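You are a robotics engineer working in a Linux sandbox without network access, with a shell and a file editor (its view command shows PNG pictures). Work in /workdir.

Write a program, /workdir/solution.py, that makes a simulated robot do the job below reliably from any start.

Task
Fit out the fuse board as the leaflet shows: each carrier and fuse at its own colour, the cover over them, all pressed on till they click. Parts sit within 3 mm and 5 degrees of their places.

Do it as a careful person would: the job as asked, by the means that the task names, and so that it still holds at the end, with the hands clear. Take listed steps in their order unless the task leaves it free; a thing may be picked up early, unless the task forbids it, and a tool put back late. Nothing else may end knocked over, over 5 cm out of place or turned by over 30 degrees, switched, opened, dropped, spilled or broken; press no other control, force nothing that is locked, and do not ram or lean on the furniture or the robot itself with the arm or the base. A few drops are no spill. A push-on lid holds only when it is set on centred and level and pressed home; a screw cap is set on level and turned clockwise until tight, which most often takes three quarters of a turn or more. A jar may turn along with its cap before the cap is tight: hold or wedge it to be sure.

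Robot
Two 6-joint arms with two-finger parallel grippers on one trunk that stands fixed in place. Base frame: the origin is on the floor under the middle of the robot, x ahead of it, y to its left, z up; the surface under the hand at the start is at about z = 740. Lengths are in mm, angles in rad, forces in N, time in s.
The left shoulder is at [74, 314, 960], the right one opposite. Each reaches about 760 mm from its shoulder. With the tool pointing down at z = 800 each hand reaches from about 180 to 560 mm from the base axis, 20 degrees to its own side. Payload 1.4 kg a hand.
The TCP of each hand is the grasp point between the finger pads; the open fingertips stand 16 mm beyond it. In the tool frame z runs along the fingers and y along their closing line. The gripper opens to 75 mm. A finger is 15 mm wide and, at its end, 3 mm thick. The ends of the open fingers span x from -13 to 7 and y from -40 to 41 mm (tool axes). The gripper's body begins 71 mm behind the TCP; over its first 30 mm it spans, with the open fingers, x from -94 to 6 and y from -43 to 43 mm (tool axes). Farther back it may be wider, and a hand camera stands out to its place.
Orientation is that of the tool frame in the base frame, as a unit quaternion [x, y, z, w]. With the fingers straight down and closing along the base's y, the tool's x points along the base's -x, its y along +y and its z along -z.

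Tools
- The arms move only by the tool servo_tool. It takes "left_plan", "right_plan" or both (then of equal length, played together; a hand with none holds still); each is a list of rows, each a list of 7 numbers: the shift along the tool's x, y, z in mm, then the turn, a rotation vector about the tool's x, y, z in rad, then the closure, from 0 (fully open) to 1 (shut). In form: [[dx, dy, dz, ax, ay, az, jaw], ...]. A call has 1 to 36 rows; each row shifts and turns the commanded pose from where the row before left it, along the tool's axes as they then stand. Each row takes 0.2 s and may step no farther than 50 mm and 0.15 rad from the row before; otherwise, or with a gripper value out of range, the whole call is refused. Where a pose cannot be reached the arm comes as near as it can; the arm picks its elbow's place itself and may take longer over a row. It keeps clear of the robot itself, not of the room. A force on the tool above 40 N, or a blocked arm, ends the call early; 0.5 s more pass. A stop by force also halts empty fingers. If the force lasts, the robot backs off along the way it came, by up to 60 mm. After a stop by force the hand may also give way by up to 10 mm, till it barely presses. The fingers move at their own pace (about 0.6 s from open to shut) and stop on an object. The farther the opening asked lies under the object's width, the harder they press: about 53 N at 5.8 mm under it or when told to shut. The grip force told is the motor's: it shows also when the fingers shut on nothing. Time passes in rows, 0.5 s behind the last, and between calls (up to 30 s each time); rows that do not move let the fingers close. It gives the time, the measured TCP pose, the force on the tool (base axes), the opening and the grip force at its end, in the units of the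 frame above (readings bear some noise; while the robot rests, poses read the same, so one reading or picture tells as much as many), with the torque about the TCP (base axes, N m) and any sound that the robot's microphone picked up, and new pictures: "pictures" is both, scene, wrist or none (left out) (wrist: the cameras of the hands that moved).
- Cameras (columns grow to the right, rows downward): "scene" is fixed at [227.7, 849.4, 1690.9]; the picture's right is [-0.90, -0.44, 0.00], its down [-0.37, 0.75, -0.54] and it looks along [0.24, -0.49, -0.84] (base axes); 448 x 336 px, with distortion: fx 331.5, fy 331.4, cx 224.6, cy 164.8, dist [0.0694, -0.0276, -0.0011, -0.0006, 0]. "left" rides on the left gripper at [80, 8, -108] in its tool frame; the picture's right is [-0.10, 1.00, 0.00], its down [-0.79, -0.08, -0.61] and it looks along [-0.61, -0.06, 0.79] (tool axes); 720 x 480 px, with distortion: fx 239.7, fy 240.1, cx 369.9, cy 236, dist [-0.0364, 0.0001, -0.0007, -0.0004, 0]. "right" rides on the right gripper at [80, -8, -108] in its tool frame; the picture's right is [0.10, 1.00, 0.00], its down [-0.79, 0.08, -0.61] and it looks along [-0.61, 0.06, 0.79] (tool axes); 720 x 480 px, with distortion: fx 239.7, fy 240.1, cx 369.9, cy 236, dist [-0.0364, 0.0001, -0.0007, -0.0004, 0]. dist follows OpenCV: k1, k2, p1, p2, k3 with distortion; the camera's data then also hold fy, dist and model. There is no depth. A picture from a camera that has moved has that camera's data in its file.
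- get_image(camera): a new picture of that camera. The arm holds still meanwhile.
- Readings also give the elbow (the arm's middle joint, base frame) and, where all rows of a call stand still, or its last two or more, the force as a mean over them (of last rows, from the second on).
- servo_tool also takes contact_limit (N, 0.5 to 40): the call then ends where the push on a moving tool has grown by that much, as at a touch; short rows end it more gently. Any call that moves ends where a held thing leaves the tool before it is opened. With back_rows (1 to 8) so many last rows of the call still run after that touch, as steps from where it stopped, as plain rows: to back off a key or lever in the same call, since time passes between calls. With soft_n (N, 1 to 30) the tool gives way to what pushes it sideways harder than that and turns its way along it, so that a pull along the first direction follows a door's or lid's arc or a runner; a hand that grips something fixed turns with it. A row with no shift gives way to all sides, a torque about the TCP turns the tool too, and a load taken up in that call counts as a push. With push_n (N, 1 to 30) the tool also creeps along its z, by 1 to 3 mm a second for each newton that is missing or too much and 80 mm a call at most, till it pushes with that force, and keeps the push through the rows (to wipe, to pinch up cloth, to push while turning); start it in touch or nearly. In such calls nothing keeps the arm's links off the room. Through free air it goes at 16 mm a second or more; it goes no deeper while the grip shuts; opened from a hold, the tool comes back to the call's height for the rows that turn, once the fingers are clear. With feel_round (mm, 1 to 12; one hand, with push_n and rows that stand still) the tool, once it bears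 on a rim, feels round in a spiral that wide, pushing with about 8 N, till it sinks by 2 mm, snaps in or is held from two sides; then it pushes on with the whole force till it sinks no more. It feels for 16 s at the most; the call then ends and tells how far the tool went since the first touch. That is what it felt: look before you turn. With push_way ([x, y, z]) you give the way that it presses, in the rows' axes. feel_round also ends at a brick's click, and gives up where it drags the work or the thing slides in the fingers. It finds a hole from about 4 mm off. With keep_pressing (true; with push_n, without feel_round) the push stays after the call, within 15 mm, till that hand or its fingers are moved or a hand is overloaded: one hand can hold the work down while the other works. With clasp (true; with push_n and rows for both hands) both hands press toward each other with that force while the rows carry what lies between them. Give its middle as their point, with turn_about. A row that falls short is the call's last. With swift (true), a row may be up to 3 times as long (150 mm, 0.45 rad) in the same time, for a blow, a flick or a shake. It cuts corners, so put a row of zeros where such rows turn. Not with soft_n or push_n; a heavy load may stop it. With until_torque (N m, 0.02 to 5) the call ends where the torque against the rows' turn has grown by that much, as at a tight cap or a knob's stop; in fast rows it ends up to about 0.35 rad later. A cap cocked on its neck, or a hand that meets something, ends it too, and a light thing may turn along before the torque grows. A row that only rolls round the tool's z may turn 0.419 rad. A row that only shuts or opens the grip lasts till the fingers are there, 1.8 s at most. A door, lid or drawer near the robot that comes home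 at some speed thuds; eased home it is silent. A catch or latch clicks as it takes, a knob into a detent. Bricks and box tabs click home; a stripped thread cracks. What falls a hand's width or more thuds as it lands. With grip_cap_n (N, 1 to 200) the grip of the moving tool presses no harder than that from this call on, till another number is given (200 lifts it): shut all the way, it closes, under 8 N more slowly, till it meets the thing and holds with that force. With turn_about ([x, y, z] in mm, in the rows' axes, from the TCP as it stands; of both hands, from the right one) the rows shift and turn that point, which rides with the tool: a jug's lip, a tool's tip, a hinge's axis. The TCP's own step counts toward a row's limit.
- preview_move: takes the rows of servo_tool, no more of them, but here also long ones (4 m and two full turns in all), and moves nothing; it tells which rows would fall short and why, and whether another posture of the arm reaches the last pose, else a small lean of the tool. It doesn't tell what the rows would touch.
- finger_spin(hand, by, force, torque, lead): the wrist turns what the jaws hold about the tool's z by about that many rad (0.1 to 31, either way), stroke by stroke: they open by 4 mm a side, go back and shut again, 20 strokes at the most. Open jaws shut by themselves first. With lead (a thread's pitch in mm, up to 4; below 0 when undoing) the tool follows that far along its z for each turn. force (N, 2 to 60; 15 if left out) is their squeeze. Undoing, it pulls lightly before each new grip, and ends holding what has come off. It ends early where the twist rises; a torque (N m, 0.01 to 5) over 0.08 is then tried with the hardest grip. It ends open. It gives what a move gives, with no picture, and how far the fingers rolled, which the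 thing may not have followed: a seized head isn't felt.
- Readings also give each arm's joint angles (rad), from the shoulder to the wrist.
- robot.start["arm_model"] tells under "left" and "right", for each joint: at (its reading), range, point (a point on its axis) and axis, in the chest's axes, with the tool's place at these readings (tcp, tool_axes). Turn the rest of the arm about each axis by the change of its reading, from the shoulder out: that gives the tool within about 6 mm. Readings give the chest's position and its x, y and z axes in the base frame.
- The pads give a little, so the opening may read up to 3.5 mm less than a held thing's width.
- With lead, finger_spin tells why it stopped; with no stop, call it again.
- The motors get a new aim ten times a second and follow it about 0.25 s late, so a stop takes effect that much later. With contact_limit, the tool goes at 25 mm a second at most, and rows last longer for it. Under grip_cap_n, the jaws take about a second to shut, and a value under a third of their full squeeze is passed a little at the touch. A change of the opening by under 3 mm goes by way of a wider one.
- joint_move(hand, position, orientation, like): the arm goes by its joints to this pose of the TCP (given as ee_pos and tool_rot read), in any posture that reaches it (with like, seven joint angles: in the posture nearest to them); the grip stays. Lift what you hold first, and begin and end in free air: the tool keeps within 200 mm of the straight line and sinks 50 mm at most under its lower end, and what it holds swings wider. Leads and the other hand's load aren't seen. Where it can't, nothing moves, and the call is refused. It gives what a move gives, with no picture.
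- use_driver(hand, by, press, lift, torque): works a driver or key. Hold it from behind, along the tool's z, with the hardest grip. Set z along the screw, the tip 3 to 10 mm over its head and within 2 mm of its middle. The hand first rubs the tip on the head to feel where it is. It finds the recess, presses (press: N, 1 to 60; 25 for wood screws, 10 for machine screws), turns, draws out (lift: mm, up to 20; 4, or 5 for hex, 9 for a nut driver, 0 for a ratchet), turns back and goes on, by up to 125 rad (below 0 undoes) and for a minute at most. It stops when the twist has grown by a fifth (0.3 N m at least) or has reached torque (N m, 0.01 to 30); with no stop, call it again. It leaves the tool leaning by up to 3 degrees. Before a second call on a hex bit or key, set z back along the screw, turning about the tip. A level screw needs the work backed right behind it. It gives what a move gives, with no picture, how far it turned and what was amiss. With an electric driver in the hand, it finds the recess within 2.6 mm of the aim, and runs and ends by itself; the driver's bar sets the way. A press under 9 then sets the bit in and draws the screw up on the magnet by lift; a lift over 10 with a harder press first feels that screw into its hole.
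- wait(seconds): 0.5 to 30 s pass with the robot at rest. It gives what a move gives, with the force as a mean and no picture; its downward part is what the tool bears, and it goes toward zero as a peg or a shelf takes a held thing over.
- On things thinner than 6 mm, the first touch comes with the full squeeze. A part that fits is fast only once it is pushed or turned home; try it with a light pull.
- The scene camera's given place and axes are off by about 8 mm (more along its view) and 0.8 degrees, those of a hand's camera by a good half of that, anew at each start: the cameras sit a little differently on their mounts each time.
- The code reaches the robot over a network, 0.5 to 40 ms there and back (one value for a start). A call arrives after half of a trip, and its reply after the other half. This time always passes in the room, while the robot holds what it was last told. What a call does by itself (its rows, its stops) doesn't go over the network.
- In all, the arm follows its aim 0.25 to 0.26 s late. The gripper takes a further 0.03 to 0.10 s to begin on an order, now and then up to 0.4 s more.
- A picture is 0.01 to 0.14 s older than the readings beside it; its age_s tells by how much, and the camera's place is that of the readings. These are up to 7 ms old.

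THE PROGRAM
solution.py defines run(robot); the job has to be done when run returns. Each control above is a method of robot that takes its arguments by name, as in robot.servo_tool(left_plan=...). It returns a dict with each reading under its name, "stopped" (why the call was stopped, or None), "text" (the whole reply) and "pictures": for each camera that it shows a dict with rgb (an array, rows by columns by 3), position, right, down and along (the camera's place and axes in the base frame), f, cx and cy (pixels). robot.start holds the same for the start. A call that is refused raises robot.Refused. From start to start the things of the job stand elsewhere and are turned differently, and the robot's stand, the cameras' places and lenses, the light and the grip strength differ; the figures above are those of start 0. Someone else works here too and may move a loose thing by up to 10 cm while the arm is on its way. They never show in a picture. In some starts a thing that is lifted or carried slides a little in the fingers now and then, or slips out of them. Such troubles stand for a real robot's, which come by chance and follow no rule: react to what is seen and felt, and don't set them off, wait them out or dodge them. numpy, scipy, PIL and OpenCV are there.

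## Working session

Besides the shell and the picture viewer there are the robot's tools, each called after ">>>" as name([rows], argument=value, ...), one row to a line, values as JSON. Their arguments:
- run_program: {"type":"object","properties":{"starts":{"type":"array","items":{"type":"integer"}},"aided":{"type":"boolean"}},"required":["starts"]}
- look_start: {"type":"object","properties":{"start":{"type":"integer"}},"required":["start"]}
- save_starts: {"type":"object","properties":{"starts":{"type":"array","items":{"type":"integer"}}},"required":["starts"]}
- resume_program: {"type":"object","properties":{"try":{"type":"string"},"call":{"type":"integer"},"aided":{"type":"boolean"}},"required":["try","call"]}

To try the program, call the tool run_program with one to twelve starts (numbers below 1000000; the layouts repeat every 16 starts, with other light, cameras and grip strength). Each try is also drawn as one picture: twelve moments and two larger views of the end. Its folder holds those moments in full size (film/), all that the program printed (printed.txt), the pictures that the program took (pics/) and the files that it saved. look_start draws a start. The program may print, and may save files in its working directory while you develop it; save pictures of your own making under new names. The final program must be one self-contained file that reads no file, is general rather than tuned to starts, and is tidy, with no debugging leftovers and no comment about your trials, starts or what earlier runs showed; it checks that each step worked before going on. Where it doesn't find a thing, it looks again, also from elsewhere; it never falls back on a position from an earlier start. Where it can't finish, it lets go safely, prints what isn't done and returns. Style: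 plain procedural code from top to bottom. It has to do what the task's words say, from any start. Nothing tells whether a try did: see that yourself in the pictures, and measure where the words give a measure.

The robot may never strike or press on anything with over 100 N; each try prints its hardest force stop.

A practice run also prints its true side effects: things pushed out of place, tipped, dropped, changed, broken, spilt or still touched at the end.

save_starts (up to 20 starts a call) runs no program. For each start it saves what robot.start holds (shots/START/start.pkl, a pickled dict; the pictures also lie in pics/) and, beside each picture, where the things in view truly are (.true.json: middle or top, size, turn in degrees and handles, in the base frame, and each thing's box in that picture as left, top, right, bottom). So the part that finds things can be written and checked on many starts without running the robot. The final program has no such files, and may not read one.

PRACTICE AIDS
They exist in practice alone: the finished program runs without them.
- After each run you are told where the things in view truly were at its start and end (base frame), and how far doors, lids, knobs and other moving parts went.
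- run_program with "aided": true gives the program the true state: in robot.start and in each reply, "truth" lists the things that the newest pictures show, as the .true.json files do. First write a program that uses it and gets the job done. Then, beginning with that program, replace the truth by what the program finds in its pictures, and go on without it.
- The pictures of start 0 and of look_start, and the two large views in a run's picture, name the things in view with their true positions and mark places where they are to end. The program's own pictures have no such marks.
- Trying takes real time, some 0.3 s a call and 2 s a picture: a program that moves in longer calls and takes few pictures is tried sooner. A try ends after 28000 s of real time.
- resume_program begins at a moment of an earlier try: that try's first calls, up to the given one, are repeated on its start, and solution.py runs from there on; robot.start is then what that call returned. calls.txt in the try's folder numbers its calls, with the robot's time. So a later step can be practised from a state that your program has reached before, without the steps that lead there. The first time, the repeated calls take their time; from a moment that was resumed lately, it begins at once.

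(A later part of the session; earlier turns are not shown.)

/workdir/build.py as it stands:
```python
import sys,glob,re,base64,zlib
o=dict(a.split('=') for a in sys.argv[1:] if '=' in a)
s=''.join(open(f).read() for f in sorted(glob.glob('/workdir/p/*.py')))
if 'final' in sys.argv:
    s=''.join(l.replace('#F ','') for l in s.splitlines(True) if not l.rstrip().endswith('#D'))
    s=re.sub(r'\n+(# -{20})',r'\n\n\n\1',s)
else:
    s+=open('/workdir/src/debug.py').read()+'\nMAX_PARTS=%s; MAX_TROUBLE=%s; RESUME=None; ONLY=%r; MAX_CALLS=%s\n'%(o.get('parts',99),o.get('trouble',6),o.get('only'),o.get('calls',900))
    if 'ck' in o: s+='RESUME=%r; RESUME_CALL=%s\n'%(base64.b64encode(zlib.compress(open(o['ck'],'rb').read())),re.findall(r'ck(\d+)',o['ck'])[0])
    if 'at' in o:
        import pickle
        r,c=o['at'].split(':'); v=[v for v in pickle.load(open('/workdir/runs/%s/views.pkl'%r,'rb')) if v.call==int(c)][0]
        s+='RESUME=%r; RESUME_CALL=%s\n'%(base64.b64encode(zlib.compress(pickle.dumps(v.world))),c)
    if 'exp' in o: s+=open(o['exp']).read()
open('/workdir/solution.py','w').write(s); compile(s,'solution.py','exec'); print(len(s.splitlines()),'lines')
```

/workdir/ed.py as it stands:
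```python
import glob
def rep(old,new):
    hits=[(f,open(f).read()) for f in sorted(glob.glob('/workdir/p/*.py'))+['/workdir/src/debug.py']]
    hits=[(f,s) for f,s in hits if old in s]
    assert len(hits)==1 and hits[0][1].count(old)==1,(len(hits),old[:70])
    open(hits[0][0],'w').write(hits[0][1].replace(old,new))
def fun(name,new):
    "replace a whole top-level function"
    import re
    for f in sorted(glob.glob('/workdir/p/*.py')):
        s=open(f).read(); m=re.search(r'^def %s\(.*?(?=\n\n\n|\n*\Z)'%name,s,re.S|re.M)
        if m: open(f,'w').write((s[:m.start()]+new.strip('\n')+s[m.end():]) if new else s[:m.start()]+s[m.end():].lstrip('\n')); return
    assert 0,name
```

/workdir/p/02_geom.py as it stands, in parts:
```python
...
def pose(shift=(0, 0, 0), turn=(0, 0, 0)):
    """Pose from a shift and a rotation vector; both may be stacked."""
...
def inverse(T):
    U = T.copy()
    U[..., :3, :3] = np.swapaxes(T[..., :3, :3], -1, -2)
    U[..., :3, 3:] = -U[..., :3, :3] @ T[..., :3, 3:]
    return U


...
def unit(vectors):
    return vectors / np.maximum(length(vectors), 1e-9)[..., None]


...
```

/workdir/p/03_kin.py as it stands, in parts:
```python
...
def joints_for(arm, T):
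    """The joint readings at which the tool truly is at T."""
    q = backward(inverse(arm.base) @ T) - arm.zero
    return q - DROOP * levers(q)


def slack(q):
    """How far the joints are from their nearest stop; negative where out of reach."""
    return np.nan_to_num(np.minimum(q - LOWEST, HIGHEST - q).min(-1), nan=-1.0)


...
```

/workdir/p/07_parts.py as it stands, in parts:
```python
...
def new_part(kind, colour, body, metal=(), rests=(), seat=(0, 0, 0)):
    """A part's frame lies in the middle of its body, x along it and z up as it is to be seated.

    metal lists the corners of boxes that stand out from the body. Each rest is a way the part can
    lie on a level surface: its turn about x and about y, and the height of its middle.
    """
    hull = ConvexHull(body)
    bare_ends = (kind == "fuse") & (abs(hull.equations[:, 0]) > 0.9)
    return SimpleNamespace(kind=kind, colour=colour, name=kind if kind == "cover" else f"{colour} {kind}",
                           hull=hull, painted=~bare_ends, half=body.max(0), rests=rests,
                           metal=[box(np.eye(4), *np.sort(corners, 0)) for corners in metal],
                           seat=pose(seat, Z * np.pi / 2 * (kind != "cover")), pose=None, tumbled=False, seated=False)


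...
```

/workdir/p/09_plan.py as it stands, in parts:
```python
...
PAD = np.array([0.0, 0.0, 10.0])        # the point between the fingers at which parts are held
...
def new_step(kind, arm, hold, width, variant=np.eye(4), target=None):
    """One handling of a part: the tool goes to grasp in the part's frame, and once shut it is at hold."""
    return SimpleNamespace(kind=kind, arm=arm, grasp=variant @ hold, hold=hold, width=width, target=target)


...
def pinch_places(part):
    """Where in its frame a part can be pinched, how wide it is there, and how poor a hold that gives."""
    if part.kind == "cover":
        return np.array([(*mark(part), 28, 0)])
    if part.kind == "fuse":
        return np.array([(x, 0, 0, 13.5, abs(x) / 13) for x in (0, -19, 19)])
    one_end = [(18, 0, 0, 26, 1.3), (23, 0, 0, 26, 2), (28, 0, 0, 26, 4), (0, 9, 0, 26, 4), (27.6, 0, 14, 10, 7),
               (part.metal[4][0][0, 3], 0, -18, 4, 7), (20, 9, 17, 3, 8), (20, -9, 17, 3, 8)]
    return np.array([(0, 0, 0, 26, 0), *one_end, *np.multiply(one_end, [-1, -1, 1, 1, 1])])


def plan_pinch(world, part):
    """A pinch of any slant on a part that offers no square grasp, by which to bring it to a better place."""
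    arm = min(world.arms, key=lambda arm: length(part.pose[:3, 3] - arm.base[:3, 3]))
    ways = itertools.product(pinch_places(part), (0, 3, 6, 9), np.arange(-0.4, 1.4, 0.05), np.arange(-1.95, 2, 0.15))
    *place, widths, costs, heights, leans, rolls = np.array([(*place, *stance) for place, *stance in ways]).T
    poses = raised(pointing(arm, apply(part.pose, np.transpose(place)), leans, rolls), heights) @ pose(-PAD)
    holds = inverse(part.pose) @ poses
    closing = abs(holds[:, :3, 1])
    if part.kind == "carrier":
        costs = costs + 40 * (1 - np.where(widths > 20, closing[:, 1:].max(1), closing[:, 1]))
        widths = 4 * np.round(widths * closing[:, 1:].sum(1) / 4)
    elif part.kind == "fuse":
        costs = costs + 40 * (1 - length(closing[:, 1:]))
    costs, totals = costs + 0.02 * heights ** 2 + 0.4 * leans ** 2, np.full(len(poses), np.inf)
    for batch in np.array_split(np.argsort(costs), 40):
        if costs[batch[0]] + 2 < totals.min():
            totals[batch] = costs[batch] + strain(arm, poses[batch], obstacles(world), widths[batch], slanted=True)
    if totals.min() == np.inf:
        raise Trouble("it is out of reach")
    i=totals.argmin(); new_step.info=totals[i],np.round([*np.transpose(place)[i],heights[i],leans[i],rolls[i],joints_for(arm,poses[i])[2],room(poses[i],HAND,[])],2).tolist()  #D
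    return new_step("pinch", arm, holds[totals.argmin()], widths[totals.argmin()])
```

```bash
cd /workdir; cat p/10*.py p/12*.py; cat src/debug.py
```

```text
# ---------------------------------------------------------------- getting about and looking

TUCKED = np.array([0, -0.45, 1.75, 1.3, 0, 0])      # drawn in, with the camera overlooking the table
PARKING = {"left": 0.7, "right": -0.3}
OUTLOOKS = {"left": (0.9, 0.3, -0.2, -0.7), "right": (-0.1, 0.4, 0.9)}


def tucked(swing):
    return np.r_[swing, TUCKED[1:]]


def eased_path(arm, stops):
    """Joint values, a row each, through these stops, with a gentle start and end."""
    spans = np.maximum(abs(np.diff(stops, axis=0)).max(1) / 0.11,
                       length(np.diff(tool_at(arm, stops)[:, :3, 3], axis=0)) / 35)
    reached = np.r_[0, np.cumsum(spans + 1e-6)]
    steps = (1 - np.cos(np.linspace(0, np.pi, int(1.5 * reached[-1]) + 4)[1:])) / 2 * reached[-1]
    return np.stack([np.interp(steps, reached, joint) for joint in stops.T], 1)


def travel(world, arm, goal, gap=None, direct=False):
    """Go to these joints, drawing the arm in on the way as far as it takes to clear everything."""
    for other in world.arms:
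        if other is not arm and not other.parked:
            park(world, other)
    arm.parked = False
    balls = np.vstack([HAND, finger_balls(max(arm.gap, gap or 0))] + ([part_balls(arm.load, arm.grip)] if arm.load else []))
    for share in (0, 0.05, 0.1, 0.2, 0.35, 0.6, 1):
        path = eased_path(arm, np.array([arm.q, *(q + share * (tucked(q[0]) - q) for q in (arm.q, goal)), goal]))
        free = room(tool_at(arm, path), balls, obstacles(world))
        if direct or free.min() > min(20, free[0] - 2, free[-1] - 2):
            break
    if not follow(arm, path, gap=gap):
        raise Trouble("it slipped out of the fingers" if arm.load and not holding(arm) else "the arm was stopped on its way")


def park(world, arm):
    if not arm.parked:
        arm.parked = True
        travel(world, arm, tucked(PARKING[arm.name]))
        arm.parked = True


def look(arm):
    """A view from the hand camera, once the arm has come to rest."""
    for _ in range(5):
        before = arm.q
        play(arm, [arm.aim], picture=True)
        if abs(arm.q - before).max() < 0.0015:
            break
    return new_view(arm, arm.reply["pictures"][arm.name])


def look_at(world, arm, place, away, roll, lean=0.0):
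    """A view with the fingers pointing at a place, as nearly as may be from so far away, so rolled and leant."""
    choices = np.array(list(itertools.product(away + np.arange(0, 400, 20), roll * np.array([1, 0.7, 0.4, 0]),
                                              np.arange(0, 1.25, 0.1))))
    poses = pointing(arm, place, choices[:, 2], choices[:, 1]) @ pose(np.outer(choices[:, 0], -Z))
    q = joints_for(arm, poses)
    usable = (slack(q) > 0.03) & (q[:, 2] > 0.7) & (room(poses, np.r_[HAND, finger_balls(75)[::7]], obstacles(world)) > 30)
    costs = np.where(usable, abs(choices - [away, roll, lean]) @ [0.01, 1.5, 0.7], np.inf)
    goal = q[costs.argmin()] if usable.any() else tucked(np.arctan2(*(place - arm.base[:3, 3])[1::-1]))
    travel(world, arm, goal, 75)
    return look(arm)


def look_around(world, offset=0.0):
    """Views of the whole table from both hands."""
    views = []
    for arm in world.arms:
        for swing in OUTLOOKS[arm.name]:
            travel(world, arm, tucked(swing) + offset * np.array([0.5, 1, -0.5, 0, 0, 1]), 75)
            views.append(look(arm))
    return views


def board_sightings(views):
    """The views that show the board, each with the board's pose as its camera has it."""
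    for view in views:
        fit = search_board(view)
        if fit:
            view.board, view.spread = inverse(view.camera) @ fit.pose, fit.spread
            yield view


def get_bearings(world):
    """Calibrate the cameras and the arms, and find the table and all that is on it."""
    for arm in world.arms:
        follow(arm, eased_path(arm, np.array([arm.q, tucked(arm.q[0]), tucked(PARKING[arm.name])])), gap=75)
        arm.parked = True
    views = look_around(world)
    for arm in world.arms:
        calibrate_camera(arm, [view for view in views if view.arm is arm])
    sightings = list(board_sightings(views)) or list(board_sightings(look_around(world, 0.25)))
    if not sightings:
        raise Trouble("the board is not to be seen")
    for arm in [*world.arms[::-1], None]:
        calibrate(world, sightings)
        for view in views:
            view.camera = tool_at(view.arm, view.q) @ view.arm.mount
        world.table, world.leaflet = find_table(views), find_leaflet(world.arms, views)
        if arm:
            sightings += board_sightings([look_at(world, arm, world.board[:3, 3] + 30 * Z, *stance)
                                          for stance in ((170, 0, 0.6), (130, -1.2, 0.2), (120, 0, 0), (130, 1.2, 0.2))])
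    find_things(world, views)


def find_things(world, views):
    """Find the holders and all parts that are not yet seated."""
    find_holders(world, views)
    loose = [part for part in world.parts if not part.seated]
    for part in loose:
        part.pose = None
    for part in loose:
        search_part(world, part, views)


def move_board(world, T):
    """Note where the board stands now, with all that is seated on it."""
    if length(as_vector(inverse(world.board) @ levelled(T, 0)) * [1, 1, 1, 100, 100, 100]) > 6:
        world.board = levelled(T, 0)
    for part in world.parts:
        if part.seated:
            part.pose = world.board @ part.seat


def survey(world):
    """Look over the whole table afresh, from other places than last time."""
    world.surveys += 1
    views = look_around(world, 0.12 * (world.surveys % 3))
    fits = [search_board(view, seated_boxes(world)) for view in views]
    if any(fits):
        move_board(world, max(filter(None, fits), key=lambda fit: fit.hits).pose)
    find_things(world, views)


def seated_boxes(world):
    return [piece for part in world.parts if part.seated and part.kind != "cover" for piece in part_boxes(part, part.pose)]


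def inspect(world, part):
    """Find a part's pose from two close views."""
    if part.pose is None:
        raise Trouble("it is not to be seen")
    place = apply(part.pose, [mark(part)])[0]
    arm = min(world.arms, key=lambda arm: length(place - arm.base[:3, 3]) + 100 * arm.parked)
    sideways = np.interp(length((place - arm.base[:3, 3])[:2]), (540, 660), (0.8, 1.5))
    rolls = sorted((-sideways, sideways), key=lambda roll: abs(roll - arm.q[5]))
    search_part(world, part, [look_at(world, arm, place, 100, roll) for roll in rolls])
    if part.pose is None:
        raise Trouble("it is no longer where it was")


# ---------------------------------------------------------------- the job

def put_aside(world, arm):
    """Set the load down as nearly upright as may be on the easiest free spot of the table, or else where it was."""
    held = tool_at(arm, arm.q) @ arm.grip
    slants = np.outer(np.linspace(0, 1, 5), as_vector(inverse(levelled(held, 0)) @ held)[3:])[:, None]
    drops = np.array([0, 12, 30]).reshape(-1, 1, 1)
    spots, costs = free_spots(world, arm.load, arm.load.rests[:1])
    spots = raised(spots @ pose(turn=slants), drops)
    costs = costs + drops / 3 + 4 * length(slants) + length(spots[..., :3, 3] - held[:3, 3]) / 500
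    costs += abs(length(spots[..., :2, 3] - arm.base[:2, 3]) - 430) / 150
    costs += strain(arm, spots @ inverse(arm.grip), obstacles(world), np.full(costs.shape, arm.width - 6), slanted=True)
    dbg('   aside',costs.min().round(1),np.unravel_index(costs.argmin(),costs.shape)[:2]*np.ones(2),spots.reshape(-1, 4, 4)[costs.argmin(),:3,3])  #D
    set_down(world, arm, spots.reshape(-1, 4, 4)[costs.argmin()] if np.isfinite(costs).any() else arm.load.pose)


def clear_hands(world):
    """After trouble: bring both hands up and empty."""
    for arm in world.arms:
        if holding(arm):
            rise(arm, max(STAGES[arm.load.kind][0] + 10, LIFT))
            put_aside(world, arm)
        elif not arm.parked:
            let_go(arm)


def reach_for(world, part, planner):
    """Plan what to do with a part and line the hand up for it."""
    inspect(world, part)
    for _ in range(3):
        step = planner(world, part)
        show_step(world,part,step)  #D
        if hover_over(world, part, step):
            line_up(part, step)
            return step
    raise Trouble("it is out of reach")


def bring_to_seat(world, part):
    """Bring one part to its seat, looking afresh whenever something goes wrong."""
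    misses = 0
    for _ in range(10):
        try:
            if world.troubled:
                clear_hands(world)
                survey(world)
            world.troubled = False
            checkpoint(world,part)  #D
            misses += 1
            step = reach_for(world, part, plan_step if misses % 3 else plan_pinch)
            pick_up(world, part, step)
            misses = 0
            if step.kind == "seat":
                seat_load(world, step.arm, step.target)
            elif step.kind == "relay":
                set_down(world, step.arm, step.target)
            else:
                put_aside(world, step.arm)
        except Trouble as trouble:
            print(f"{part.name}: {trouble}; looking again")
            on_trouble(world,part,trouble)  #D
            world.troubled = True
        if part.seated:
            return


def fit_out(world, kind):
    """Seat all parts of one kind, the farthest seats first; one that will not go on is tried again after the rest."""
    parts = sorted((part for part in world.parts if part.kind == kind),
                   key=lambda part: -min(length((world.board @ part.seat - arm.base)[:3, 3]) for arm in world.arms))
    parts=only(parts)  #D
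    for part in parts * 3:
        if not part.seated:
            bring_to_seat(world, part)
    if not all(part.seated for part in parts):
        raise Trouble(f"a {kind} could not be seated")


def run(robot):
    world = SimpleNamespace(arms=[new_arm(robot, "left", 1), new_arm(robot, "right", -1)], board=None, leaflet=[], holders=[],
                            parts=[*map(new_carrier, range(4)), *map(new_fuse, range(4)), new_cover()],
                            surveys=0, troubled=False)
    try:
        world=restore(world,robot)  #D
        if world.board is None:  #D
            get_bearings(world)  #D
        #F get_bearings(world)
        for kind in ("carrier", "fuse", "cover"):
            fit_out(world, kind)
    except (Trouble, robot.Refused) as trouble:
        print(f"Giving up: {trouble}. Not seated:", ", ".join(part.name for part in world.parts if not part.seated))
    for _ in range(3):
        try:
            clear_hands(world)
            for arm in world.arms:
                park(world, arm)
            return
        except (Trouble, robot.Refused) as trouble:
            print(f"While taking the hands away: {trouble}")

import builtins,pickle,base64,time,copy,traceback,zlib
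np.set_printoptions(suppress=True,precision=1,linewidth=220)
LOG=open('dev.txt','w'); DEG=np.array([1,1,1,57.3,57.3,57.3]); STATE=SimpleNamespace(calls=0,pics=0,views=[],world=None,t0=time.time(),done=0)
def dbg(*a): builtins.print('%d/%d'%(STATE.calls,STATE.pics),*a,file=LOG,flush=True)
def note(tag,arm):
    r=arm.reply; dbg(tag,'pad',apply(tool_at(arm,arm.q),[PAD])[0],'F',r[arm.name+'_wrist_force'],'gap',arm.gap,r['stopped'] or '',r.get('heard') or '',[l[:230] for l in r['text'].split('\n') if not l.startswith(('left_','right_','left joints','right joints','chest','time_s','heard'))] or '')
def tname(p): return 'clear fuse cover' if p.kind=='cover' else p.colour+(' fuse carrier' if p.kind=='carrier' else ' fuse')
def compare(world,arm,view,fit):
    seat=STATE.seat; p=arm.load; S=fit.pose@levelled(seat,seat[2,3]); P=tool_at(arm,arm.q)@arm.grip
    e=np.r_[(inverse(S)@P)[:3,3],as_vector(inverse(fit.pose@seat)@P)[3:]]*DEG; t={t['name']:t for t in arm.reply.get('truth',[])}; s=''
    if tname(p) in t and 'slate fuse board' in t:
        b=t['slate fuse board']; B=pose([*b['centre'][:2],740],Z*np.radians(b['yaw']))@pose(Y*9.5)@levelled(seat,seat[2,3]); x=t[tname(p)]
        s='true %s yaw %.0f tilt %s'%(apply(inverse(B),[x['centre']])[0]-13*Z*(p.kind=='cover'),(x['yaw']-b['yaw']+90)%180-90,x['tilt'])
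    dbg('  off seat',e,s,'board %d %.2f'%(fit.hits,fit.share),fit.pose[:3,3]-world.board[:3,3])
def true_tilt(arm,T0):
    t=[t for t in arm.reply.get('truth',[]) if 'fuse carrier' in t['name'] and length(np.array(t['centre'])-740*Z-T0[:3,3])<60]
    return '%s/%d'%(t[0]['tilt'],t[0]['centre'][2]-740) if t else '-'
def show_step(world,p,st):
    V=st.grasp@inverse(st.hold); v=as_vector(V if V[0,0]>0 else V@HALF_TURNS[1])[3:]
    dbg('==',p.name,as_vector(p.pose)[:3],'tilt %.0f'%np.degrees(np.arccos(p.pose[2,2])),'score',sorted([round(float(f.score),2) for f in search_part.fits])[::-1][:1],st.arm.name,'lean %.0f width %.0f x %.0f cost %.1f'%(np.degrees(np.arcsin(-st.hold[2,0])),st.width,apply(st.hold,[PAD])[0,0],new_step.info[0]),v if length(v)>.01 else '','seat roll %.0f'%np.degrees(np.arccos(st.target[2,2])) if st.kind=='seat' else st.target[:3,3] if st.kind=='relay' else st.kind.upper(),new_step.info[1],'TUMBLED'*p.tumbled,'Q',np.round(joints_for(st.arm,p.pose@st.grasp),2).tolist())
def on_trouble(world,p,t):
    dbg('!!',p.name,t,[a.reply['stopped'] for a in world.arms]); STATE.troubles=getattr(STATE,'troubles',0)+1
    if STATE.troubles>MAX_TROUBLE: raise KeyboardInterrupt
def plain(world):
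    w=copy.copy(world); w.parts=[SimpleNamespace(pose=p.pose,seated=p.seated,tumbled=p.tumbled) for p in world.parts]
    w.holders=[SimpleNamespace(pose=h.pose,half=h.half) for h in world.holders]
    w.arms=[SimpleNamespace(**{**vars(a),'robot':None,'reply':None,'grip_view':getattr(getattr(a,'grip_view',None),'pic',None),'load':None if a.load is None else [p is a.load for p in world.parts].index(True)}) for a in world.arms]
    return copy.deepcopy(w)
def revive(w,robot=None):
    parts=[*map(new_carrier,range(4)),*map(new_fuse,range(4)),new_cover()]
    for p,s in zip(parts,w.parts): vars(p).update(vars(s))
    w.parts=parts
    for a in w.arms:
        a.adrift=False; a.robot=robot; a.load=None if a.load is None else parts[a.load]
        if robot: a.reply=robot.start
    return w
def checkpoint(world,part):
    pickle.dump(plain(world),open('ck%d.pkl'%STATE.calls,'wb')); dbg('#### checkpoint',part.name,'real %.0f cpu %.0f'%(time.time()-STATE.t0,time.process_time()))
    if sum(p.seated for p in world.parts)-STATE.done>=MAX_PARTS or STATE.calls>MAX_CALLS: raise KeyboardInterrupt
def only(parts): return [p for p in parts if not ONLY or p.colour[0]+p.kind[:2] in ONLY.split(',') or p.kind in ONLY.split(',')]
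def restore(world,robot):
    if RESUME: world=revive(pickle.loads(zlib.decompress(base64.b64decode(RESUME))),robot); STATE.calls=RESUME_CALL
    STATE.world=world; STATE.done=sum(p.seated for p in world.parts); world.troubled=False
    for a in world.arms:
        if a.load: a.grip_view=new_view(a,robot.start['pictures'][a.name])
    return world
_new_view=new_view
def new_view(arm,picture):
    v=_new_view(arm,picture); x=SimpleNamespace(**{**vars(v),'rgb':None,'arm':arm.name}); x.pic=v.pic=STATE.pics; x.call=STATE.calls
    x.where=[f.name for f in traceback.extract_stack()][-3]; x.truth=arm.reply.get('truth'); x.world=plain(STATE.world); STATE.views.append(x); return v
class Counted:
    def __init__(s,r): s.r=r; s.start=r.start; s.Refused=r.Refused
    def __getattr__(s,n):
        def f(**kw):
            r=getattr(s.r,n)(**kw); STATE.calls+=1; STATE.pics+=bool(r.get('pictures'))
            if r.get('stopped') or r.get('heard'): dbg('   >>',n,(r.get('stopped') or '')[:150],r.get('heard') or '')
            return r
        return f
_run=run
def run(robot):
    try: _run(Counted(robot))
    except KeyboardInterrupt: pass
    except Exception: dbg(traceback.format_exc()[-900:]); builtins.print(traceback.format_exc()[-150:])
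    finally: pickle.dump(STATE.views,open('views.pkl','wb')); dbg('end real %.0f cpu %.0f'%(time.time()-STATE.t0,time.process_time()))
```

```bash
cd /workdir; cat p/11*.py; cat src/x_pin.py
```

```text
# ---------------------------------------------------------------- handling the parts

# Heights above its seat at which a part is lined up on its way down, and at which it first touches.
STAGES = {"carrier": (40, 21, 14), "fuse": (34, 14, 5.7), "cover": (72, 44, 27, 19)}
FOOT = {"carrier": -21, "fuse": 0, "cover": -30}
# Where to try next, along and across the pads, when a part will not go in where it is seen to fit.
SEARCH = {"carrier": [(0, 0), (2.2, 0), (-2.2, 0), (4.4, 0), (-4.4, 0), (0, 1.5), (0, -1.5)],
          "fuse": [(0, 0), (1.6, 0), (-1.6, 0), (3.2, 0), (-3.2, 0)],
          "cover": [(0, 0), (1.2, 0), (-1.2, 0), (0, 1.2), (0, -1.2)]}


def lowering(arm, depth):
    """The turn of the shoulder alone that lowers the fingers so far."""
    return np.eye(6)[1] * depth / -jacobian(arm, arm.q, apply(tool_at(arm, arm.q), [PAD])[0])[2, 1]


def hovering(arm, T, height):
    """The pose from which the shoulder alone lowers the tool to T."""
    return tool_at(arm, reachable(arm, T) - lowering(arm, height))


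def touch_down(arm, T):
    """Lower the hand by the shoulder alone, softly, till it rests on something at about the height of T."""
    step = lowering(arm, apply(tool_at(arm, arm.q) - T, [PAD])[0, 2] + 7)
    play(arm, [arm.q + lead(arm, arm.q, step) + share * step for share in (0, 0.25, 0.5, 0.75, 1, 1)])


def holding(arm):
    return arm.load is not None and arm.gap > max(arm.width - 4, 1)


def set_gap(arm, gap):
    play(arm, [arm.aim] * 5, gap=gap)


def rise(arm, height):
    """Draw the hand up and out; the shoulder alone makes up for the height that cannot be gained in a straight line."""
    start = tool_at(arm, arm.q)
    goal = backed(start, height, arm.jaw == 1)
    if slack(joints_for(arm, goal)) > -0.02:
        glide(arm, goal, 5)
    missing = height - (tool_at(arm, arm.q) - start)[2, 3]
    if missing > max(0.3 * height, 8):
        follow(arm, eased_path(arm, np.array([arm.q, arm.q - lowering(arm, missing)])))


def texture(view):
    """The fine changes of colour in a picture, whatever the light."""
    tone = np.diff(np.log(view.rgb + 30), axis=2)
    return cv2.GaussianBlur(tone, (0, 0), 0.8) - cv2.GaussianBlur(tone, (0, 0), 3)


def skin(view, part, T):
    """Points on those faces of a part that the view shows and that do not mirror their surroundings."""
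    if part.kind == "fuse":
        return apply(T, grid((-19, 19), (-2.5, 2.6), 6.3, 0.5).reshape(-1, 3))
    cube = np.random.default_rng(0).normal(size=(1500, 3))
    cube /= abs(cube).max(1, keepdims=True)
    boxes = part_boxes(part, T)
    points = np.vstack([apply(middle, cube[:int(25 * half.sum())] * (half + 0.01)) for middle, half in boxes])
    return points[in_sight(view, points, boxes)]


def fit_grip(arm, view):
    """Find by its outline how far along the load the fingers have closed, and keep the picture."""
    part = arm.load
    along = np.r_[unit(np.cross(tool_at(arm, arm.q)[2, :3], Y)), 0, 0, 0]
    axes = np.kron(np.eye(2), arm.grip[:3, :3])
    spread = axes.T @ (doubt((0.05, 0.5, 0.05), (0.003, 0.001, 0.006)) + 3 * np.outer(along, along)) @ axes
    if part.kind == "cover":
        spread += doubt(1, (0.003, 0.003, 0.02))
    fit = fit_part(view, part, tool_at(arm, arm.q) @ arm.grip, spread, 4)
    dbg('   grip share %.2f'%fit.share,'change',as_vector(inverse(tool_at(arm, arm.q)@arm.grip)@fit.pose)*DEG)  #D
    arm.grip_view = view
    if fit.share > 0.3:
        arm.grip = inverse(tool_at(arm, arm.q)) @ fit.pose
    return fit.share


def follow_cover(arm, view):
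    """Follow by its outline how the cover swings and turns on its knob."""
    tool = tool_at(arm, arm.q)
    axes = np.kron(np.eye(2), arm.grip[:3, :3])
    swing = np.r_[np.cross(Y, arm.grip[:3, 3] - PAD), Y] @ axes
    loose = np.outer(swing, swing) * 0.03 ** 2 + doubt(0, (0, 0, 0.02)) + axes.T @ doubt((1, 0.2, 1), 0.002) @ axes
    kept = best = fit_part(view, arm.load, tool @ arm.grip, doubt(0.02, 0.0005), 1)
    for swung, turned in itertools.product((0, -0.06, 0.06, -0.13, 0.13), (0, -0.05, 0.05)):
        if best.share < 0.9:
            start = tool @ pose(PAD, Y * swung) @ pose(-PAD) @ arm.grip @ pose(turn=Z * turned)
            best = max(best, fit_part(view, arm.load, start, loose, 4), key=lambda fit: fit.share)
    if best.share > kept.share + 0.06:
        dbg('   SWING %.2f %.2f'%(kept.share,best.share),as_vector(inverse(tool@arm.grip)@best.pose)*DEG)  #D
        arm.grip = inverse(tool) @ best.pose


def check_grip(arm, view):
    """Follow a load that slides down or turns between the fingers, by comparing it with the kept picture."""
    if not holding(arm):
        raise Trouble("it slipped out of the fingers")
    if arm.load.kind == "cover":
        return follow_cover(arm, view)
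    kept, tool = arm.grip_view, tool_at(arm, arm.grip_view.q)
    slides = grid((-2, 13), (-4, 4.1), 0, 0.5).reshape(-1, 3)
    steady, down = length(slides).argmin(), unit(tool_at(arm, arm.q)[2, :3] * [-1, 0, -1])
    moves = pose(PAD + slides[:, :1] * down, slides[:, 1:2] * Y / 20) @ pose(-PAD)
    pixels = project(kept, apply(tool @ moves @ inverse(tool), skin(kept, arm.load, tool @ arm.grip)))
    now, before = sample(texture(view), pixels), sample(texture(kept), pixels[steady])
    matches = unit((now - now.mean(1, keepdims=True)).reshape(len(moves), -1)) @ unit((before - before.mean(0)).ravel())
    best = (matches - 0.13 * slides.any(1) - 0.02 * abs(slides[:, 1])).argmax()
    if best!=steady or matches[best]<.55: dbg('   SLIDE',slides[best][:2]*[1,57.3/20],'%.2f %.2f'%(matches[steady],matches[best]))  #D
    if matches[best] < 0.55:
        # The light has changed too much for a comparison, so the outline decides.
        stayed, slid = (fit_part(view, arm.load, tool_at(arm, arm.q) @ move @ arm.grip, doubt(0.3, 0.003), 2).share
                        for move in moves[[steady, best]])
        dbg('   outline %.2f %.2f'%(stayed,slid))  #D
        if max(stayed, slid, matches[best]) < 0.33:
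            raise Trouble("it has shifted between the fingers")
        arm.grip, arm.grip_view = moves[best if slid > stayed + 0.1 else steady] @ arm.grip, view
    elif best != steady:
        arm.grip, arm.grip_view = moves[best] @ arm.grip, view


def hover_over(world, part, step):
    """Bring the hand over a part and look at it. False if the grasp then proves out of reach."""
    arm = step.arm
    over = joints_for(arm, backed(part.pose @ step.grasp, LIFT))
    travel(world, arm, np.clip(over, LOWEST, HIGHEST), opening_for(step.width))
    view = look(arm)
    if max(track(view, part, 6, 14), track(view, part, 4)) < 0.25:
        raise Trouble("it is no longer where it was")
    return slack(joints_for(arm, part.pose @ step.grasp)) > -0.015


def line_up(part, step):
    """Lower the hand to just over its grasp, checking by eye till it is there."""
    arm = step.arm
    above = inverse(part.pose) @ backed(part.pose @ step.grasp, 22 if part.kind == "cover" else 15)
    glide(arm, part.pose @ above)
    for reach, scope in ((5, 7), (4, 0), (4, 0)):
        if track(look(arm), part, reach, scope) < 0.05:
            raise Trouble("it is no longer where it was")
        if settle(arm, part.pose @ above, PAD, 1.5, rounds=1):
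            break
        settle(arm, part.pose @ above, PAD, 1.0)


def draw_in(world, arm):
    """Draw a load that is held by the tips, far out, toward the shoulder just clear of the table, as far as the way is free."""
    now = raised(tool_at(arm, arm.q), 5)
    inward = (arm.base - now)[:3, 3] * [1, 1, 0]
    way = pose(np.outer(np.arange(10, min(length(inward) - 580, 110), 10), unit(inward))) @ now
    balls = np.vstack([HAND, finger_balls(arm.gap), part_balls(arm.load, arm.grip)])
    steps = np.cumprod(room(way, balls, obstacles(world), floor=-50) > 10).sum()
    if steps:
        glide(arm, way[steps - 1], 5)


def pick_up(world, part, step):
    """Grasp a part and lift it."""
    arm, goal, square = step.arm, part.pose @ step.grasp, step.kind != "pinch"
    if part.kind == "fuse":
        glide(arm, hovering(arm, goal, 4), 4)
        touch_down(arm, goal)
        dbg('   touched at %.1f'%(apply(tool_at(arm, arm.q) - goal, [PAD])[0, 2]))  #D
        goal = raised(goal, apply(tool_at(arm, arm.q) - goal, [PAD])[0, 2])
    else:
        glide(arm, goal, 4)
        settle(arm, goal, PAD, 1.3, height=0.9, rounds=4)
    before = tool_at(arm, arm.q)
    miss = as_vector(inverse(goal) @ before)
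    note('at grasp %s'%(miss*DEG),arm)  #D
    set_gap(arm, 0)
    note('shut',arm)  #D
    ridden_up = apply(tool_at(arm, arm.q) - before, [PAD])[0, 2]
    if arm.gap < 1.2 or square and (ridden_up > 3.5 or not -4 < arm.gap - step.width < 2.5):
        raise Trouble("the fingers did not close on it squarely")
    arm.load, arm.width, arm.grip = part, arm.gap, inverse(step.hold @ pose(miss[:3] * [1, 0, 1], miss[3:] * Y))
    share = fit_grip(arm, look(arm))
    if not square:
        draw_in(world, arm)
    rise(arm, LIFT)
    if not holding(arm):
        raise Trouble("it slipped out of the fingers")
    if square:
        view = look(arm)
        check_grip(arm, view)
        if share < 0.6 and max(share, fit_grip(arm, view)) < 0.3:
            raise Trouble("it sits askew between the fingers")


def let_go(arm):
    """Open the fingers and take the hand up and away."""
    if arm.load:
        arm.load.pose, arm.load = tool_at(arm, arm.q) @ arm.grip, None
    play(arm, [arm.q] * 2)
    T0=tool_at(arm,arm.q); tell=[true_tilt(arm,T0)]  #D
    for gap in (arm.gap + 4, opening_for(arm.gap)):
        set_gap(arm, gap)
        tell.append(true_tilt(arm,T0))  #D
    rise(arm, LIFT)
    dbg('   letgo',*tell,true_tilt(arm,T0))  #D


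def set_down(world, arm, spot):
    """Stand the load on the table: feel for its height, and straighten the load before letting go."""
    goal = spot @ inverse(arm.grip)
    travel(world, arm, reachable(arm, raised(goal, LIFT)))
    glide(arm, hovering(arm, goal, 7))
    touch_down(arm, goal)
    dbg('   down',apply(tool_at(arm, arm.q) - goal, [PAD])[0],as_vector(inverse(spot)@tool_at(arm, arm.q)@arm.grip)[3:]*57.3)  #D
    goal[:3, 3] += apply(tool_at(arm, arm.q) - goal, [foot(arm)])[0]
    if arm.load.kind == "carrier" and spot[2, 2] > 0.99:
        glide(arm, raised(goal, 0.5))
        settle(arm, goal, foot(arm), 1.0, span=100, height=1, rounds=4)
        push(arm, foot(arm), 1.5)
    dbg('   straight',apply(tool_at(arm, arm.q) - goal, [foot(arm)])[0],as_vector(inverse(spot)@tool_at(arm, arm.q)@arm.grip)[3:]*57.3)  #D
    let_go(arm)


def reachable(arm, T):
    q = joints_for(arm, T)
    if slack(q) < -0.03:
        raise Trouble("a pose is out of reach")
    return q


def sight_board(world, arm):
    """Where the board is for the hand, from a picture that also shows the load."""
    view = look(arm)
    check_grip(arm, view)
    boxes = seated_boxes(world) + part_boxes(arm.load, tool_at(arm, arm.q) @ arm.grip)[arm.load.kind == "cover":]
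    fits = []
    for shift in sorted(grid((-10, 11), (-10, 11), 0, 5).reshape(-1, 3), key=length):
        if all(fit.share < 0.9 - 0.02 * length(shift) for fit in fits):
            fits.append(fit_board(view, pose(shift) @ world.board, doubt(4, 0.012), (10, 6, 4, 3, 2),
                                  [(T, half + 1) for T, half in boxes]))
    fit = max(fits, key=lambda fit: fit.share - 0.03 * (fit is not fits[0]))
    if fit.hits < 30 or fit.share < 0.55:
        raise Trouble("the board is no longer where it was")
    compare(world,arm,view,fit)  #D
    return fit.pose


def land(world, arm, landing):
    """Bring the load to just over a pose on the board, checking by eye till it is there, and lower it."""
    span, height = max(arm.load.half[0], 35), 5
    for _ in range(5):
        goal = sight_board(world, arm) @ landing @ inverse(arm.grip)
        if settle(arm, hovering(arm, goal, height), foot(arm), 0.9, span, rounds=1):
            break
        arrived = settle(arm, hovering(arm, goal, height), foot(arm), 0.7, span, rounds=5)
        above = apply(tool_at(arm, arm.q) - goal, [foot(arm)])[0, 2]
        if not arrived and above > height + 4:
            # It rests on something on its way down, and has to be lined up above that.
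            height = min(above + 5, 25)
            dbg('   CAUGHT',above)  #D
            glide(arm, hovering(arm, goal, height), 4)
    touch_down(arm, goal)


def foot(arm):
    """The middle of the load's underside, in the tool's frame."""
    return apply(arm.grip, [FOOT[arm.load.kind] * Z])[0]


def offset_from(world, arm, place):
    """How far the load's foot is seen to be from where it is at a pose on the board."""
    wanted = sight_board(world, arm) @ place @ inverse(arm.grip)
    return (apply(tool_at(arm, arm.q), [foot(arm)]) - apply(wanted, [foot(arm)]))[0]


def press_home(world, arm, seat):
    """Press the load till it clicks. If a carrier is nearly home but does not, take hold of it higher up."""
    clicks = arm.clicks
    for attempt in range(2):
        for force in (19, 27):
            if arm.clicks == clicks:
                raised_side = np.clip(slopes(arm) * 500, -20, 20) * [1, 0.4] * (arm.load.kind == "carrier")
                push(arm, foot(arm) + arm.grip[:3, :2] @ raised_side, force)
        if arm.clicks > clicks or attempt or arm.load.kind != "carrier" or offset_from(world, arm, seat)[2] > 4:
            return
        held = tool_at(arm, arm.q) @ arm.grip
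        set_gap(arm, arm.width + 7)
        settle(arm, raised(held @ inverse(arm.grip), 2), PAD, 1.0, height=1, rounds=3)
        set_gap(arm, 0)
        arm.grip[::2, 3] = (inverse(tool_at(arm, arm.q)) @ held)[::2, 3]
        fit_grip(arm, look(arm))


def depth_error(arm, sunk):
    """How much nearer to the camera a load is than was thought, if it seems to have sunk so far into what it rests on."""
    sight = unit(arm.mount[:3, 3] - arm.grip[:3, 3])
    steepness = tool_at(arm, arm.q)[2, :3] @ sight
    return sight * np.clip(sunk * steepness / (steepness ** 2 + 0.03), -10, 10) * (arm.load.kind != "cover")


def learn_from_miss(arm, sunk):
    """Correct the grip after a landing that failed. False if there is nothing to learn."""
    if arm.load.kind == "fuse" and abs(slopes(arm)[0]) > 0.03:
        # The raised end has come down on the carrier's end stop.
        error = arm.grip[:3, 0] * 1.3 * np.sign(slopes(arm)[0])
    else:
        error = depth_error(arm, sunk) * (0.7 < abs(sunk) < 10)
    dbg('   learn',error)  #D
    arm.grip[:3, 3] += error
    return error.any()


def slopes(arm):
    """How steeply the load rises along and across."""
    return (tool_at(arm, arm.q) @ arm.grip)[2, :2]


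def try_seat(world, arm, seat, shift):
    """Land the load so far beside its seat, and press it on if it has gone in.

    Gives how much lower than foreseen it came to rest, whether it landed where it was meant to and whether it went in.
    """
    part, clicks = arm.load, arm.clicks
    landing = pose(shift + Z * STAGES[part.kind][-1]) @ seat
    land(world, arm, landing)
    if part.kind != "fuse":
        push(arm, foot(arm), 7)
    if arm.clicks > clicks:
        return 0, True, True
    miss = offset_from(world, arm, landing)
    sunk, centred = -miss[2], length((miss + tool_at(arm, arm.q)[:3, :3] @ depth_error(arm, -miss[2]))[:2]) < 1.1
    dbg('landed',miss,'centred'*bool(centred),shift,slopes(arm)*57.3)  #D
    if part.kind == "carrier":
        entered = sunk > 3.5
        if not entered:
            push(arm, foot(arm), 17)
            entered = arm.clicks == clicks and offset_from(world, arm, landing)[2] < miss[2] - 1.8
    elif part.kind == "fuse":
        entered = sunk > 3.5 or centred and abs(sunk) < 1.8
    else:
        entered = sunk - abs(slopes(arm)) @ part.half[:2] > 2 or centred and abs(sunk) < 1.8
    if entered:
        press_home(world, arm, seat)
    return sunk, centred, entered


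def seat_load(world, arm, seat):
    """Line the load up over its seat and press it on till it clicks, seeking about where it will not go in."""
    part, clicks = arm.load, arm.clicks
    first, *stages, touch = STAGES[part.kind]
    STATE.seat=seat  #D
    travel(world, arm, reachable(arm, raised(world.board @ seat @ inverse(arm.grip), first)))
    across = unit((seat @ inverse(arm.grip))[:3, 1] * [1, 1, 0])
    shifts = itertools.cycle(SEARCH[part.kind] @ np.array([np.cross(across, Z), across]))
    shift, jams = next(shifts), 0
    for _ in range(8):
        for height in stages:
            glide(arm, raised(sight_board(world, arm) @ seat @ inverse(arm.grip), height), 4)
        sunk, centred, entered = try_seat(world, arm, seat, shift)
        if arm.clicks > clicks:
            dbg('seated')  #D
            part.seated = True
            let_go(arm)
            return move_board(world, world.board)
        # A load that twice seems to go in but does not click has only been misjudged in its height.
        jams += entered
        if not learn_from_miss(arm, 0 if entered and jams % 2 else sunk) and centred:
            shift = next(shifts)
        stages = stages[-1:]
        rise(arm, seat[2, 3] + touch + 14 - (tool_at(arm, arm.q) @ arm.grip)[2, 3])
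    raise Trouble("it did not click home")


def fit_out(world,kind):
    p=world.parts[1]; st=reach_for(world,p,plan_pinch); a=st.arm; goal=p.pose@st.grasp
    def see(t):
        look(a); x=[x for x in a.reply['truth'] if x['name']==tname(p)][0]; dbg(t,apply(tool_at(a,a.q),[PAD])[0],a.gap,x['centre'],x['yaw'],x['tilt'])
    glide(a,goal,4); see('at'); set_gap(a,10); see('10'); set_gap(a,0); see('shut'); a.load,a.width,a.grip=p,a.gap,inverse(st.hold); draw_in(world,a); see('drawn')
    raise KeyboardInterrupt
```

```bash
cd /workdir; cat > e23.py <<'EOF'
from ed import *
rep('''(part.metal[4][0][0, 3], 0, -18, 4, 7)''','''(part.metal[4][0][0, 3], 0, -16, 4, 7)''')
rep('''pose=None, tumbled=False, seated=False)''','''pose=None, tumbled=False, seated=False,
                           overreach=itertools.cycle((5, 10, 0)))''')
rep('''    costs, totals = costs + 0.02 * heights ** 2 + 0.4 * leans ** 2, np.full(len(poses), np.inf)
''','''    # A camera that looks from low down tells little about distance, so the fingers reach by turns more and less far.
    sights = unit(poses[:, :3, :3] @ (PAD - arm.mount[:3, 3]))
    aims = pose(sights * [1, 1, 0] * (1 - sights[:, 2:] ** 2) * next(part.overreach)) @ poses
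    costs = costs + 0.02 * heights ** 2 + 0.4 * leans ** 2 + np.where(slack(joints_for(arm, aims)) > 0, 0, np.inf)
    totals = np.full(len(poses), np.inf)
''')
rep('''    return new_step("pinch", arm, holds[totals.argmin()], widths[totals.argmin()])''',
'''    best = totals.argmin()
    return new_step("pinch", arm, holds[best], widths[best], inverse(part.pose) @ aims[best] @ inverse(holds[best]))''')
EOF
python3 e23.py; python3 build.py trouble=8 calls=1400 ck=runs/053_start147/ck133.pkl
```

```text
1853 lines
```

>>> resume_program(try="053_start147", call=133, aided=true)

```text
start 147: the program ran to its end; ended at 1143 s after 263 calls; force stops 0; side effects: none; picture: runs/058_start147/film.png
truly, at the start (base frame, mm): slate fuse board middle [651.0, 199.0, 758.0], turned 106.0 degrees; green fuse carrier middle [454.0, 439.0, 769.0], turned -104.0 degrees; green fuse middle [449.0, 14.0, 747.0], turned -170.0 degrees; yellow fuse carrier middle [748.0, 580.0, 761.0], turned 105.0 degrees; yellow fuse middle [425.0, -143.0, 747.0], turned -16.0 degrees; red fuse carrier middle [440.0, 380.0, 769.0], turned -104.0 degrees; red fuse middle [444.0, 100.0, 747.0], turned -78.0 degrees; blue fuse carrier middle [666.0, 383.0, 761.0], turned 70.0 degrees; blue fuse middle [515.0, -103.0, 757.0], turned -90.0 degrees; clear fuse cover middle [685.0, -175.0, 783.0], turned 28.0 degrees; fuse holder middle [515.0, -80.0, 747.0], turned -90.0 degrees; carrier holder middle [462.0, 468.0, 751.0], turned -104.0 degrees
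truly, at the end (base frame, mm): slate fuse board middle [651.0, 199.0, 758.0], turned 106.0 degrees; green fuse carrier middle [665.0, 118.0, 784.0], turned -74.0 degrees; green fuse middle [449.0, 14.0, 747.0], turned -170.0 degrees; yellow fuse carrier middle [747.0, 623.0, 753.0], turned -99.0 degrees; yellow fuse middle [425.0, -143.0, 747.0], turned -16.0 degrees; red fuse carrier middle [440.0, 380.0, 769.0], turned -104.0 degrees; red fuse middle [444.0, 100.0, 747.0], turned -78.0 degrees; blue fuse carrier middle [666.0, 383.0, 761.0], turned 70.0 degrees; blue fuse middle [515.0, -103.0, 757.0], turned -90.0 degrees; clear fuse cover middle [685.0, -175.0, 783.0], turned 28.0 degrees; carrier holder middle [462.0, 468.0, 751.0], turned -104.0 degrees; leaflet middle [875.0, 265.0, 873.0], turned -93.0 degrees
yellow carrier: the fingers did not close on it squarely; looking again
yellow carrier: it is out of reach; looking again
yellow carrier: the fingers did not close on it squarely; looking again
yellow carrier: it is out of reach; looking again
yellow carrier: it is out of reach; looking again
yellow carrier: the fingers did not close on it squarely; looking again
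yellow carrier: it is out of reach; looking again
yellow carrier: it is out of reach; looking again
yellow carrier: the fingers did not close on it squarely; looking again
```

```bash
cd /workdir; grep -v nudge runs/058_start147/dev.txt | cut -c1-230 | head -80
```

```text
133/0 #### checkpoint yellow carrier real 1 cpu 0
139/2 == yellow carrier [759.4 614.8  13. ] tilt 90 score [0.67] left lean -54 width 4 x 19 cost 21.2  PINCH [19.0, 0.0, -16.0, 6.0, 1.25, 1.5, 0.55, 3.14]  Q [0.33, 1.71, 0.44, -0.19, -0.1, 1.49]
143/5    track 0.52 [ 0.9 -1.1 -1.8 -0.  -0.6  0. ]
143/5    track 0.49 [-0.1  0.1  0.3  0.  -0.1  0. ]
145/6    track 0.38 [-0.2  0.7  4.2  0.   0.6  0. ]
147/7    track 0.33 [-0.2  0.2  0.   0.   0.4 -0. ]
148/7 at grasp [ -0.6 -10.    1.3  -0.2  -0.4  -0.1] pad [741.2 602.1   9.2] F [7.2, 0.7, -2.7] gap 21.5   
149/7 shut pad [740.3 602.2   5.5] F [5.1, 2.2, -3.3] gap 0.0   
149/7 !! yellow carrier the fingers did not close on it squarely [None, None]
155/7    letgo 90/13 90/13 90/13 90/13
170/14 #### checkpoint yellow carrier real 116 cpu 21
176/16 !! yellow carrier it is out of reach [None, None]
181/16    letgo - - - -
196/23 #### checkpoint yellow carrier real 210 cpu 42
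202/25 == yellow carrier [760.1 615.2  13. ] tilt 90 score [0.67] left lean -54 width 4 x 19 cost 21.4  PINCH [19.0, 0.0, -16.0, 6.0, 1.25, 1.5, 0.53, 3.19]  Q [0.34, 1.67, 0.53, -0.24, -0.1, 1.49]
204/26    track 0.51 [ 1.  -1.4 -2.4 -0.  -0.6  0. ]
204/26    track 0.46 [ 0.   0.1  0.4  0.  -0.3  0. ]
207/28    track 0.36 [ 0.8 -0.1  6.   0.   0.9 -0. ]
211/29    track 0.36 [-1.   0.9 -0.9  0.   0.2 -0. ]
212/29 at grasp [-0.3 -6.6  2.   0.5 -0.2  0.3] pad [738.6 605.2  11.5] F [1.8, 0.5, -0.8] gap 22.4   
213/29 shut pad [738.2 605.1  14.4] F [-3.6, -2.6, 0.9] gap 0.0   
213/29 !! yellow carrier the fingers did not close on it squarely [None, None]
218/29    letgo 90/13 90/13 90/13 90/13
234/37 #### checkpoint yellow carrier real 329 cpu 62
241/40 !! yellow carrier it is out of reach [None, None]
246/40    letgo - - - -
261/47 #### checkpoint yellow carrier real 422 cpu 80
267/49 !! yellow carrier it is out of reach [None, None]
272/49    letgo - - - -
287/56 #### checkpoint yellow carrier real 513 cpu 98
294/59 == yellow carrier [761.6 617.8  13. ] tilt 90 score [0.68] left lean -55 width 4 x 19 cost 22.2  PINCH [19.0, 0.0, -16.0, 6.0, 1.25, 1.5, 0.46, 3.15]  Q [0.34, 1.7, 0.46, -0.2, -0.1, 1.49]
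296/60    track 0.49 [ 1.  -1.2 -1.  -0.  -0.9  0. ]
296/60    track 0.49 [-0.  -0.  -0.2  0.  -0.2  0. ]
298/61    track 0.38 [-0.1  0.7  4.1  0.   0.9  0. ]
300/62    track 0.41 [-0.1  0.1  0.3  0.   0.3 -0. ]
301/62 at grasp [ 1.2 -8.4  1.7 -0.1 -0.2  0. ] pad [738.9 608.6  10.2] F [8.7, 3.0, -4.9] gap 21.8   
302/62 shut pad [735.9 607.6   5.5] F [-4.5, -1.8, -0.2] gap 0.1   
302/62 !! yellow carrier the fingers did not close on it squarely [None, None]
307/62    letgo 90/13 90/13 90/13 90/13
322/69 #### checkpoint yellow carrier real 631 cpu 115
328/71 !! yellow carrier it is out of reach [None, None]
333/71    letgo - - - -
348/78 #### checkpoint yellow carrier real 753 cpu 135
357/83 !! yellow carrier it is out of reach [None, None]
362/83    letgo - - - -
380/93 #### checkpoint yellow carrier real 855 cpu 154
386/95 == yellow carrier [761.8 618.2  13. ] tilt 90 score [0.71] left lean -55 width 4 x 19 cost 22.4  PINCH [19.0, 0.0, -16.0, 6.0, 1.25, 1.5, 0.44, 3.16]  Q [0.34, 1.71, 0.44, -0.19, -0.1, 1.49]
389/97    track 0.42 [ 0.5 -1.1 -2.4 -0.  -0.6  0. ]
389/97    track 0.42 [-0.   0.1  0.3 -0.  -0.2  0. ]
391/98    track 0.41 [ 0.3  0.2  5.1  0.   1.1 -0. ]
393/99    track 0.35 [-0.1  0.2  0.6  0.   0.5 -0. ]
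395/99 at grasp [ 2.7 -7.3  0.6 -0.6  0.3  0. ] pad [738.1 610.2  11.4] F [-2.1, -1.4, -0.4] gap 21.4   
396/99 shut pad [736.1 609.4   5.5] F [7.3, 2.7, -5.4] gap 0.0   
396/99 !! yellow carrier the fingers did not close on it squarely [None, None]
396/99 end real 917 cpu 155
```

```bash
cd /workdir; cat t39.py; python3 t39.py 400 60 058_start147:0,058_start147:1,058_start147:4,058_start147:5,058_start147:6,058_start147:28 2>&1 | tail -5
```

```text
from dev import *
if os.path.exists('v/a.png'): os.remove('v/a.png')
ims=[]; size=int(sys.argv[1]); R=float(sys.argv[2])
for arg in sys.argv[3:]:
    r,ii=arg.split(':'); V=views_of(r); K=sorted(V)
    for i in ii.split(','):
        i=min(K,key=lambda k:abs(k-int(i)-.1)); v=open_view(V[i]); a=v.arm; n=open_view(V[K[min(K.index(i)+1,len(K)-1)]])
        pad=apply(tool_at(a,v.q),[PAD*(11 if v.where=='look_at' else 1)])[0]
        if a.load is None:
            k=min(range(9),key=lambda k:1e9 if v.world.parts[k].pose is None else length(v.world.parts[k].pose[:3,3]-pad)); p=v.world.parts[k]; T=p.pose if n.world.parts[k].pose is None else n.world.parts[k].pose
        else: p=a.load; T=tool_at(a,v.q)@(n.arm.grip if n.arm.load else a.grip)
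        ims+=[crop(v,project(v,T[:3,3]),R,size,[outline_px(v,p,T)],text='%s %d %s'%(r[-2:],i,v.where))]
sheet(ims,1400//size)
Traceback (most recent call last):
  File "/workdir/t39.py", line 5, in <module>
    r,ii=arg.split(':'); V=views_of(r); K=sorted(V)
    ^^^^
ValueError: too many values to unpack (expected 2)
```

```bash
cd /workdir; python3 t39.py 460 70 058_start147:0,1,4,5,6,28 2>&1 | tail -5
```

```text
(no output)
```

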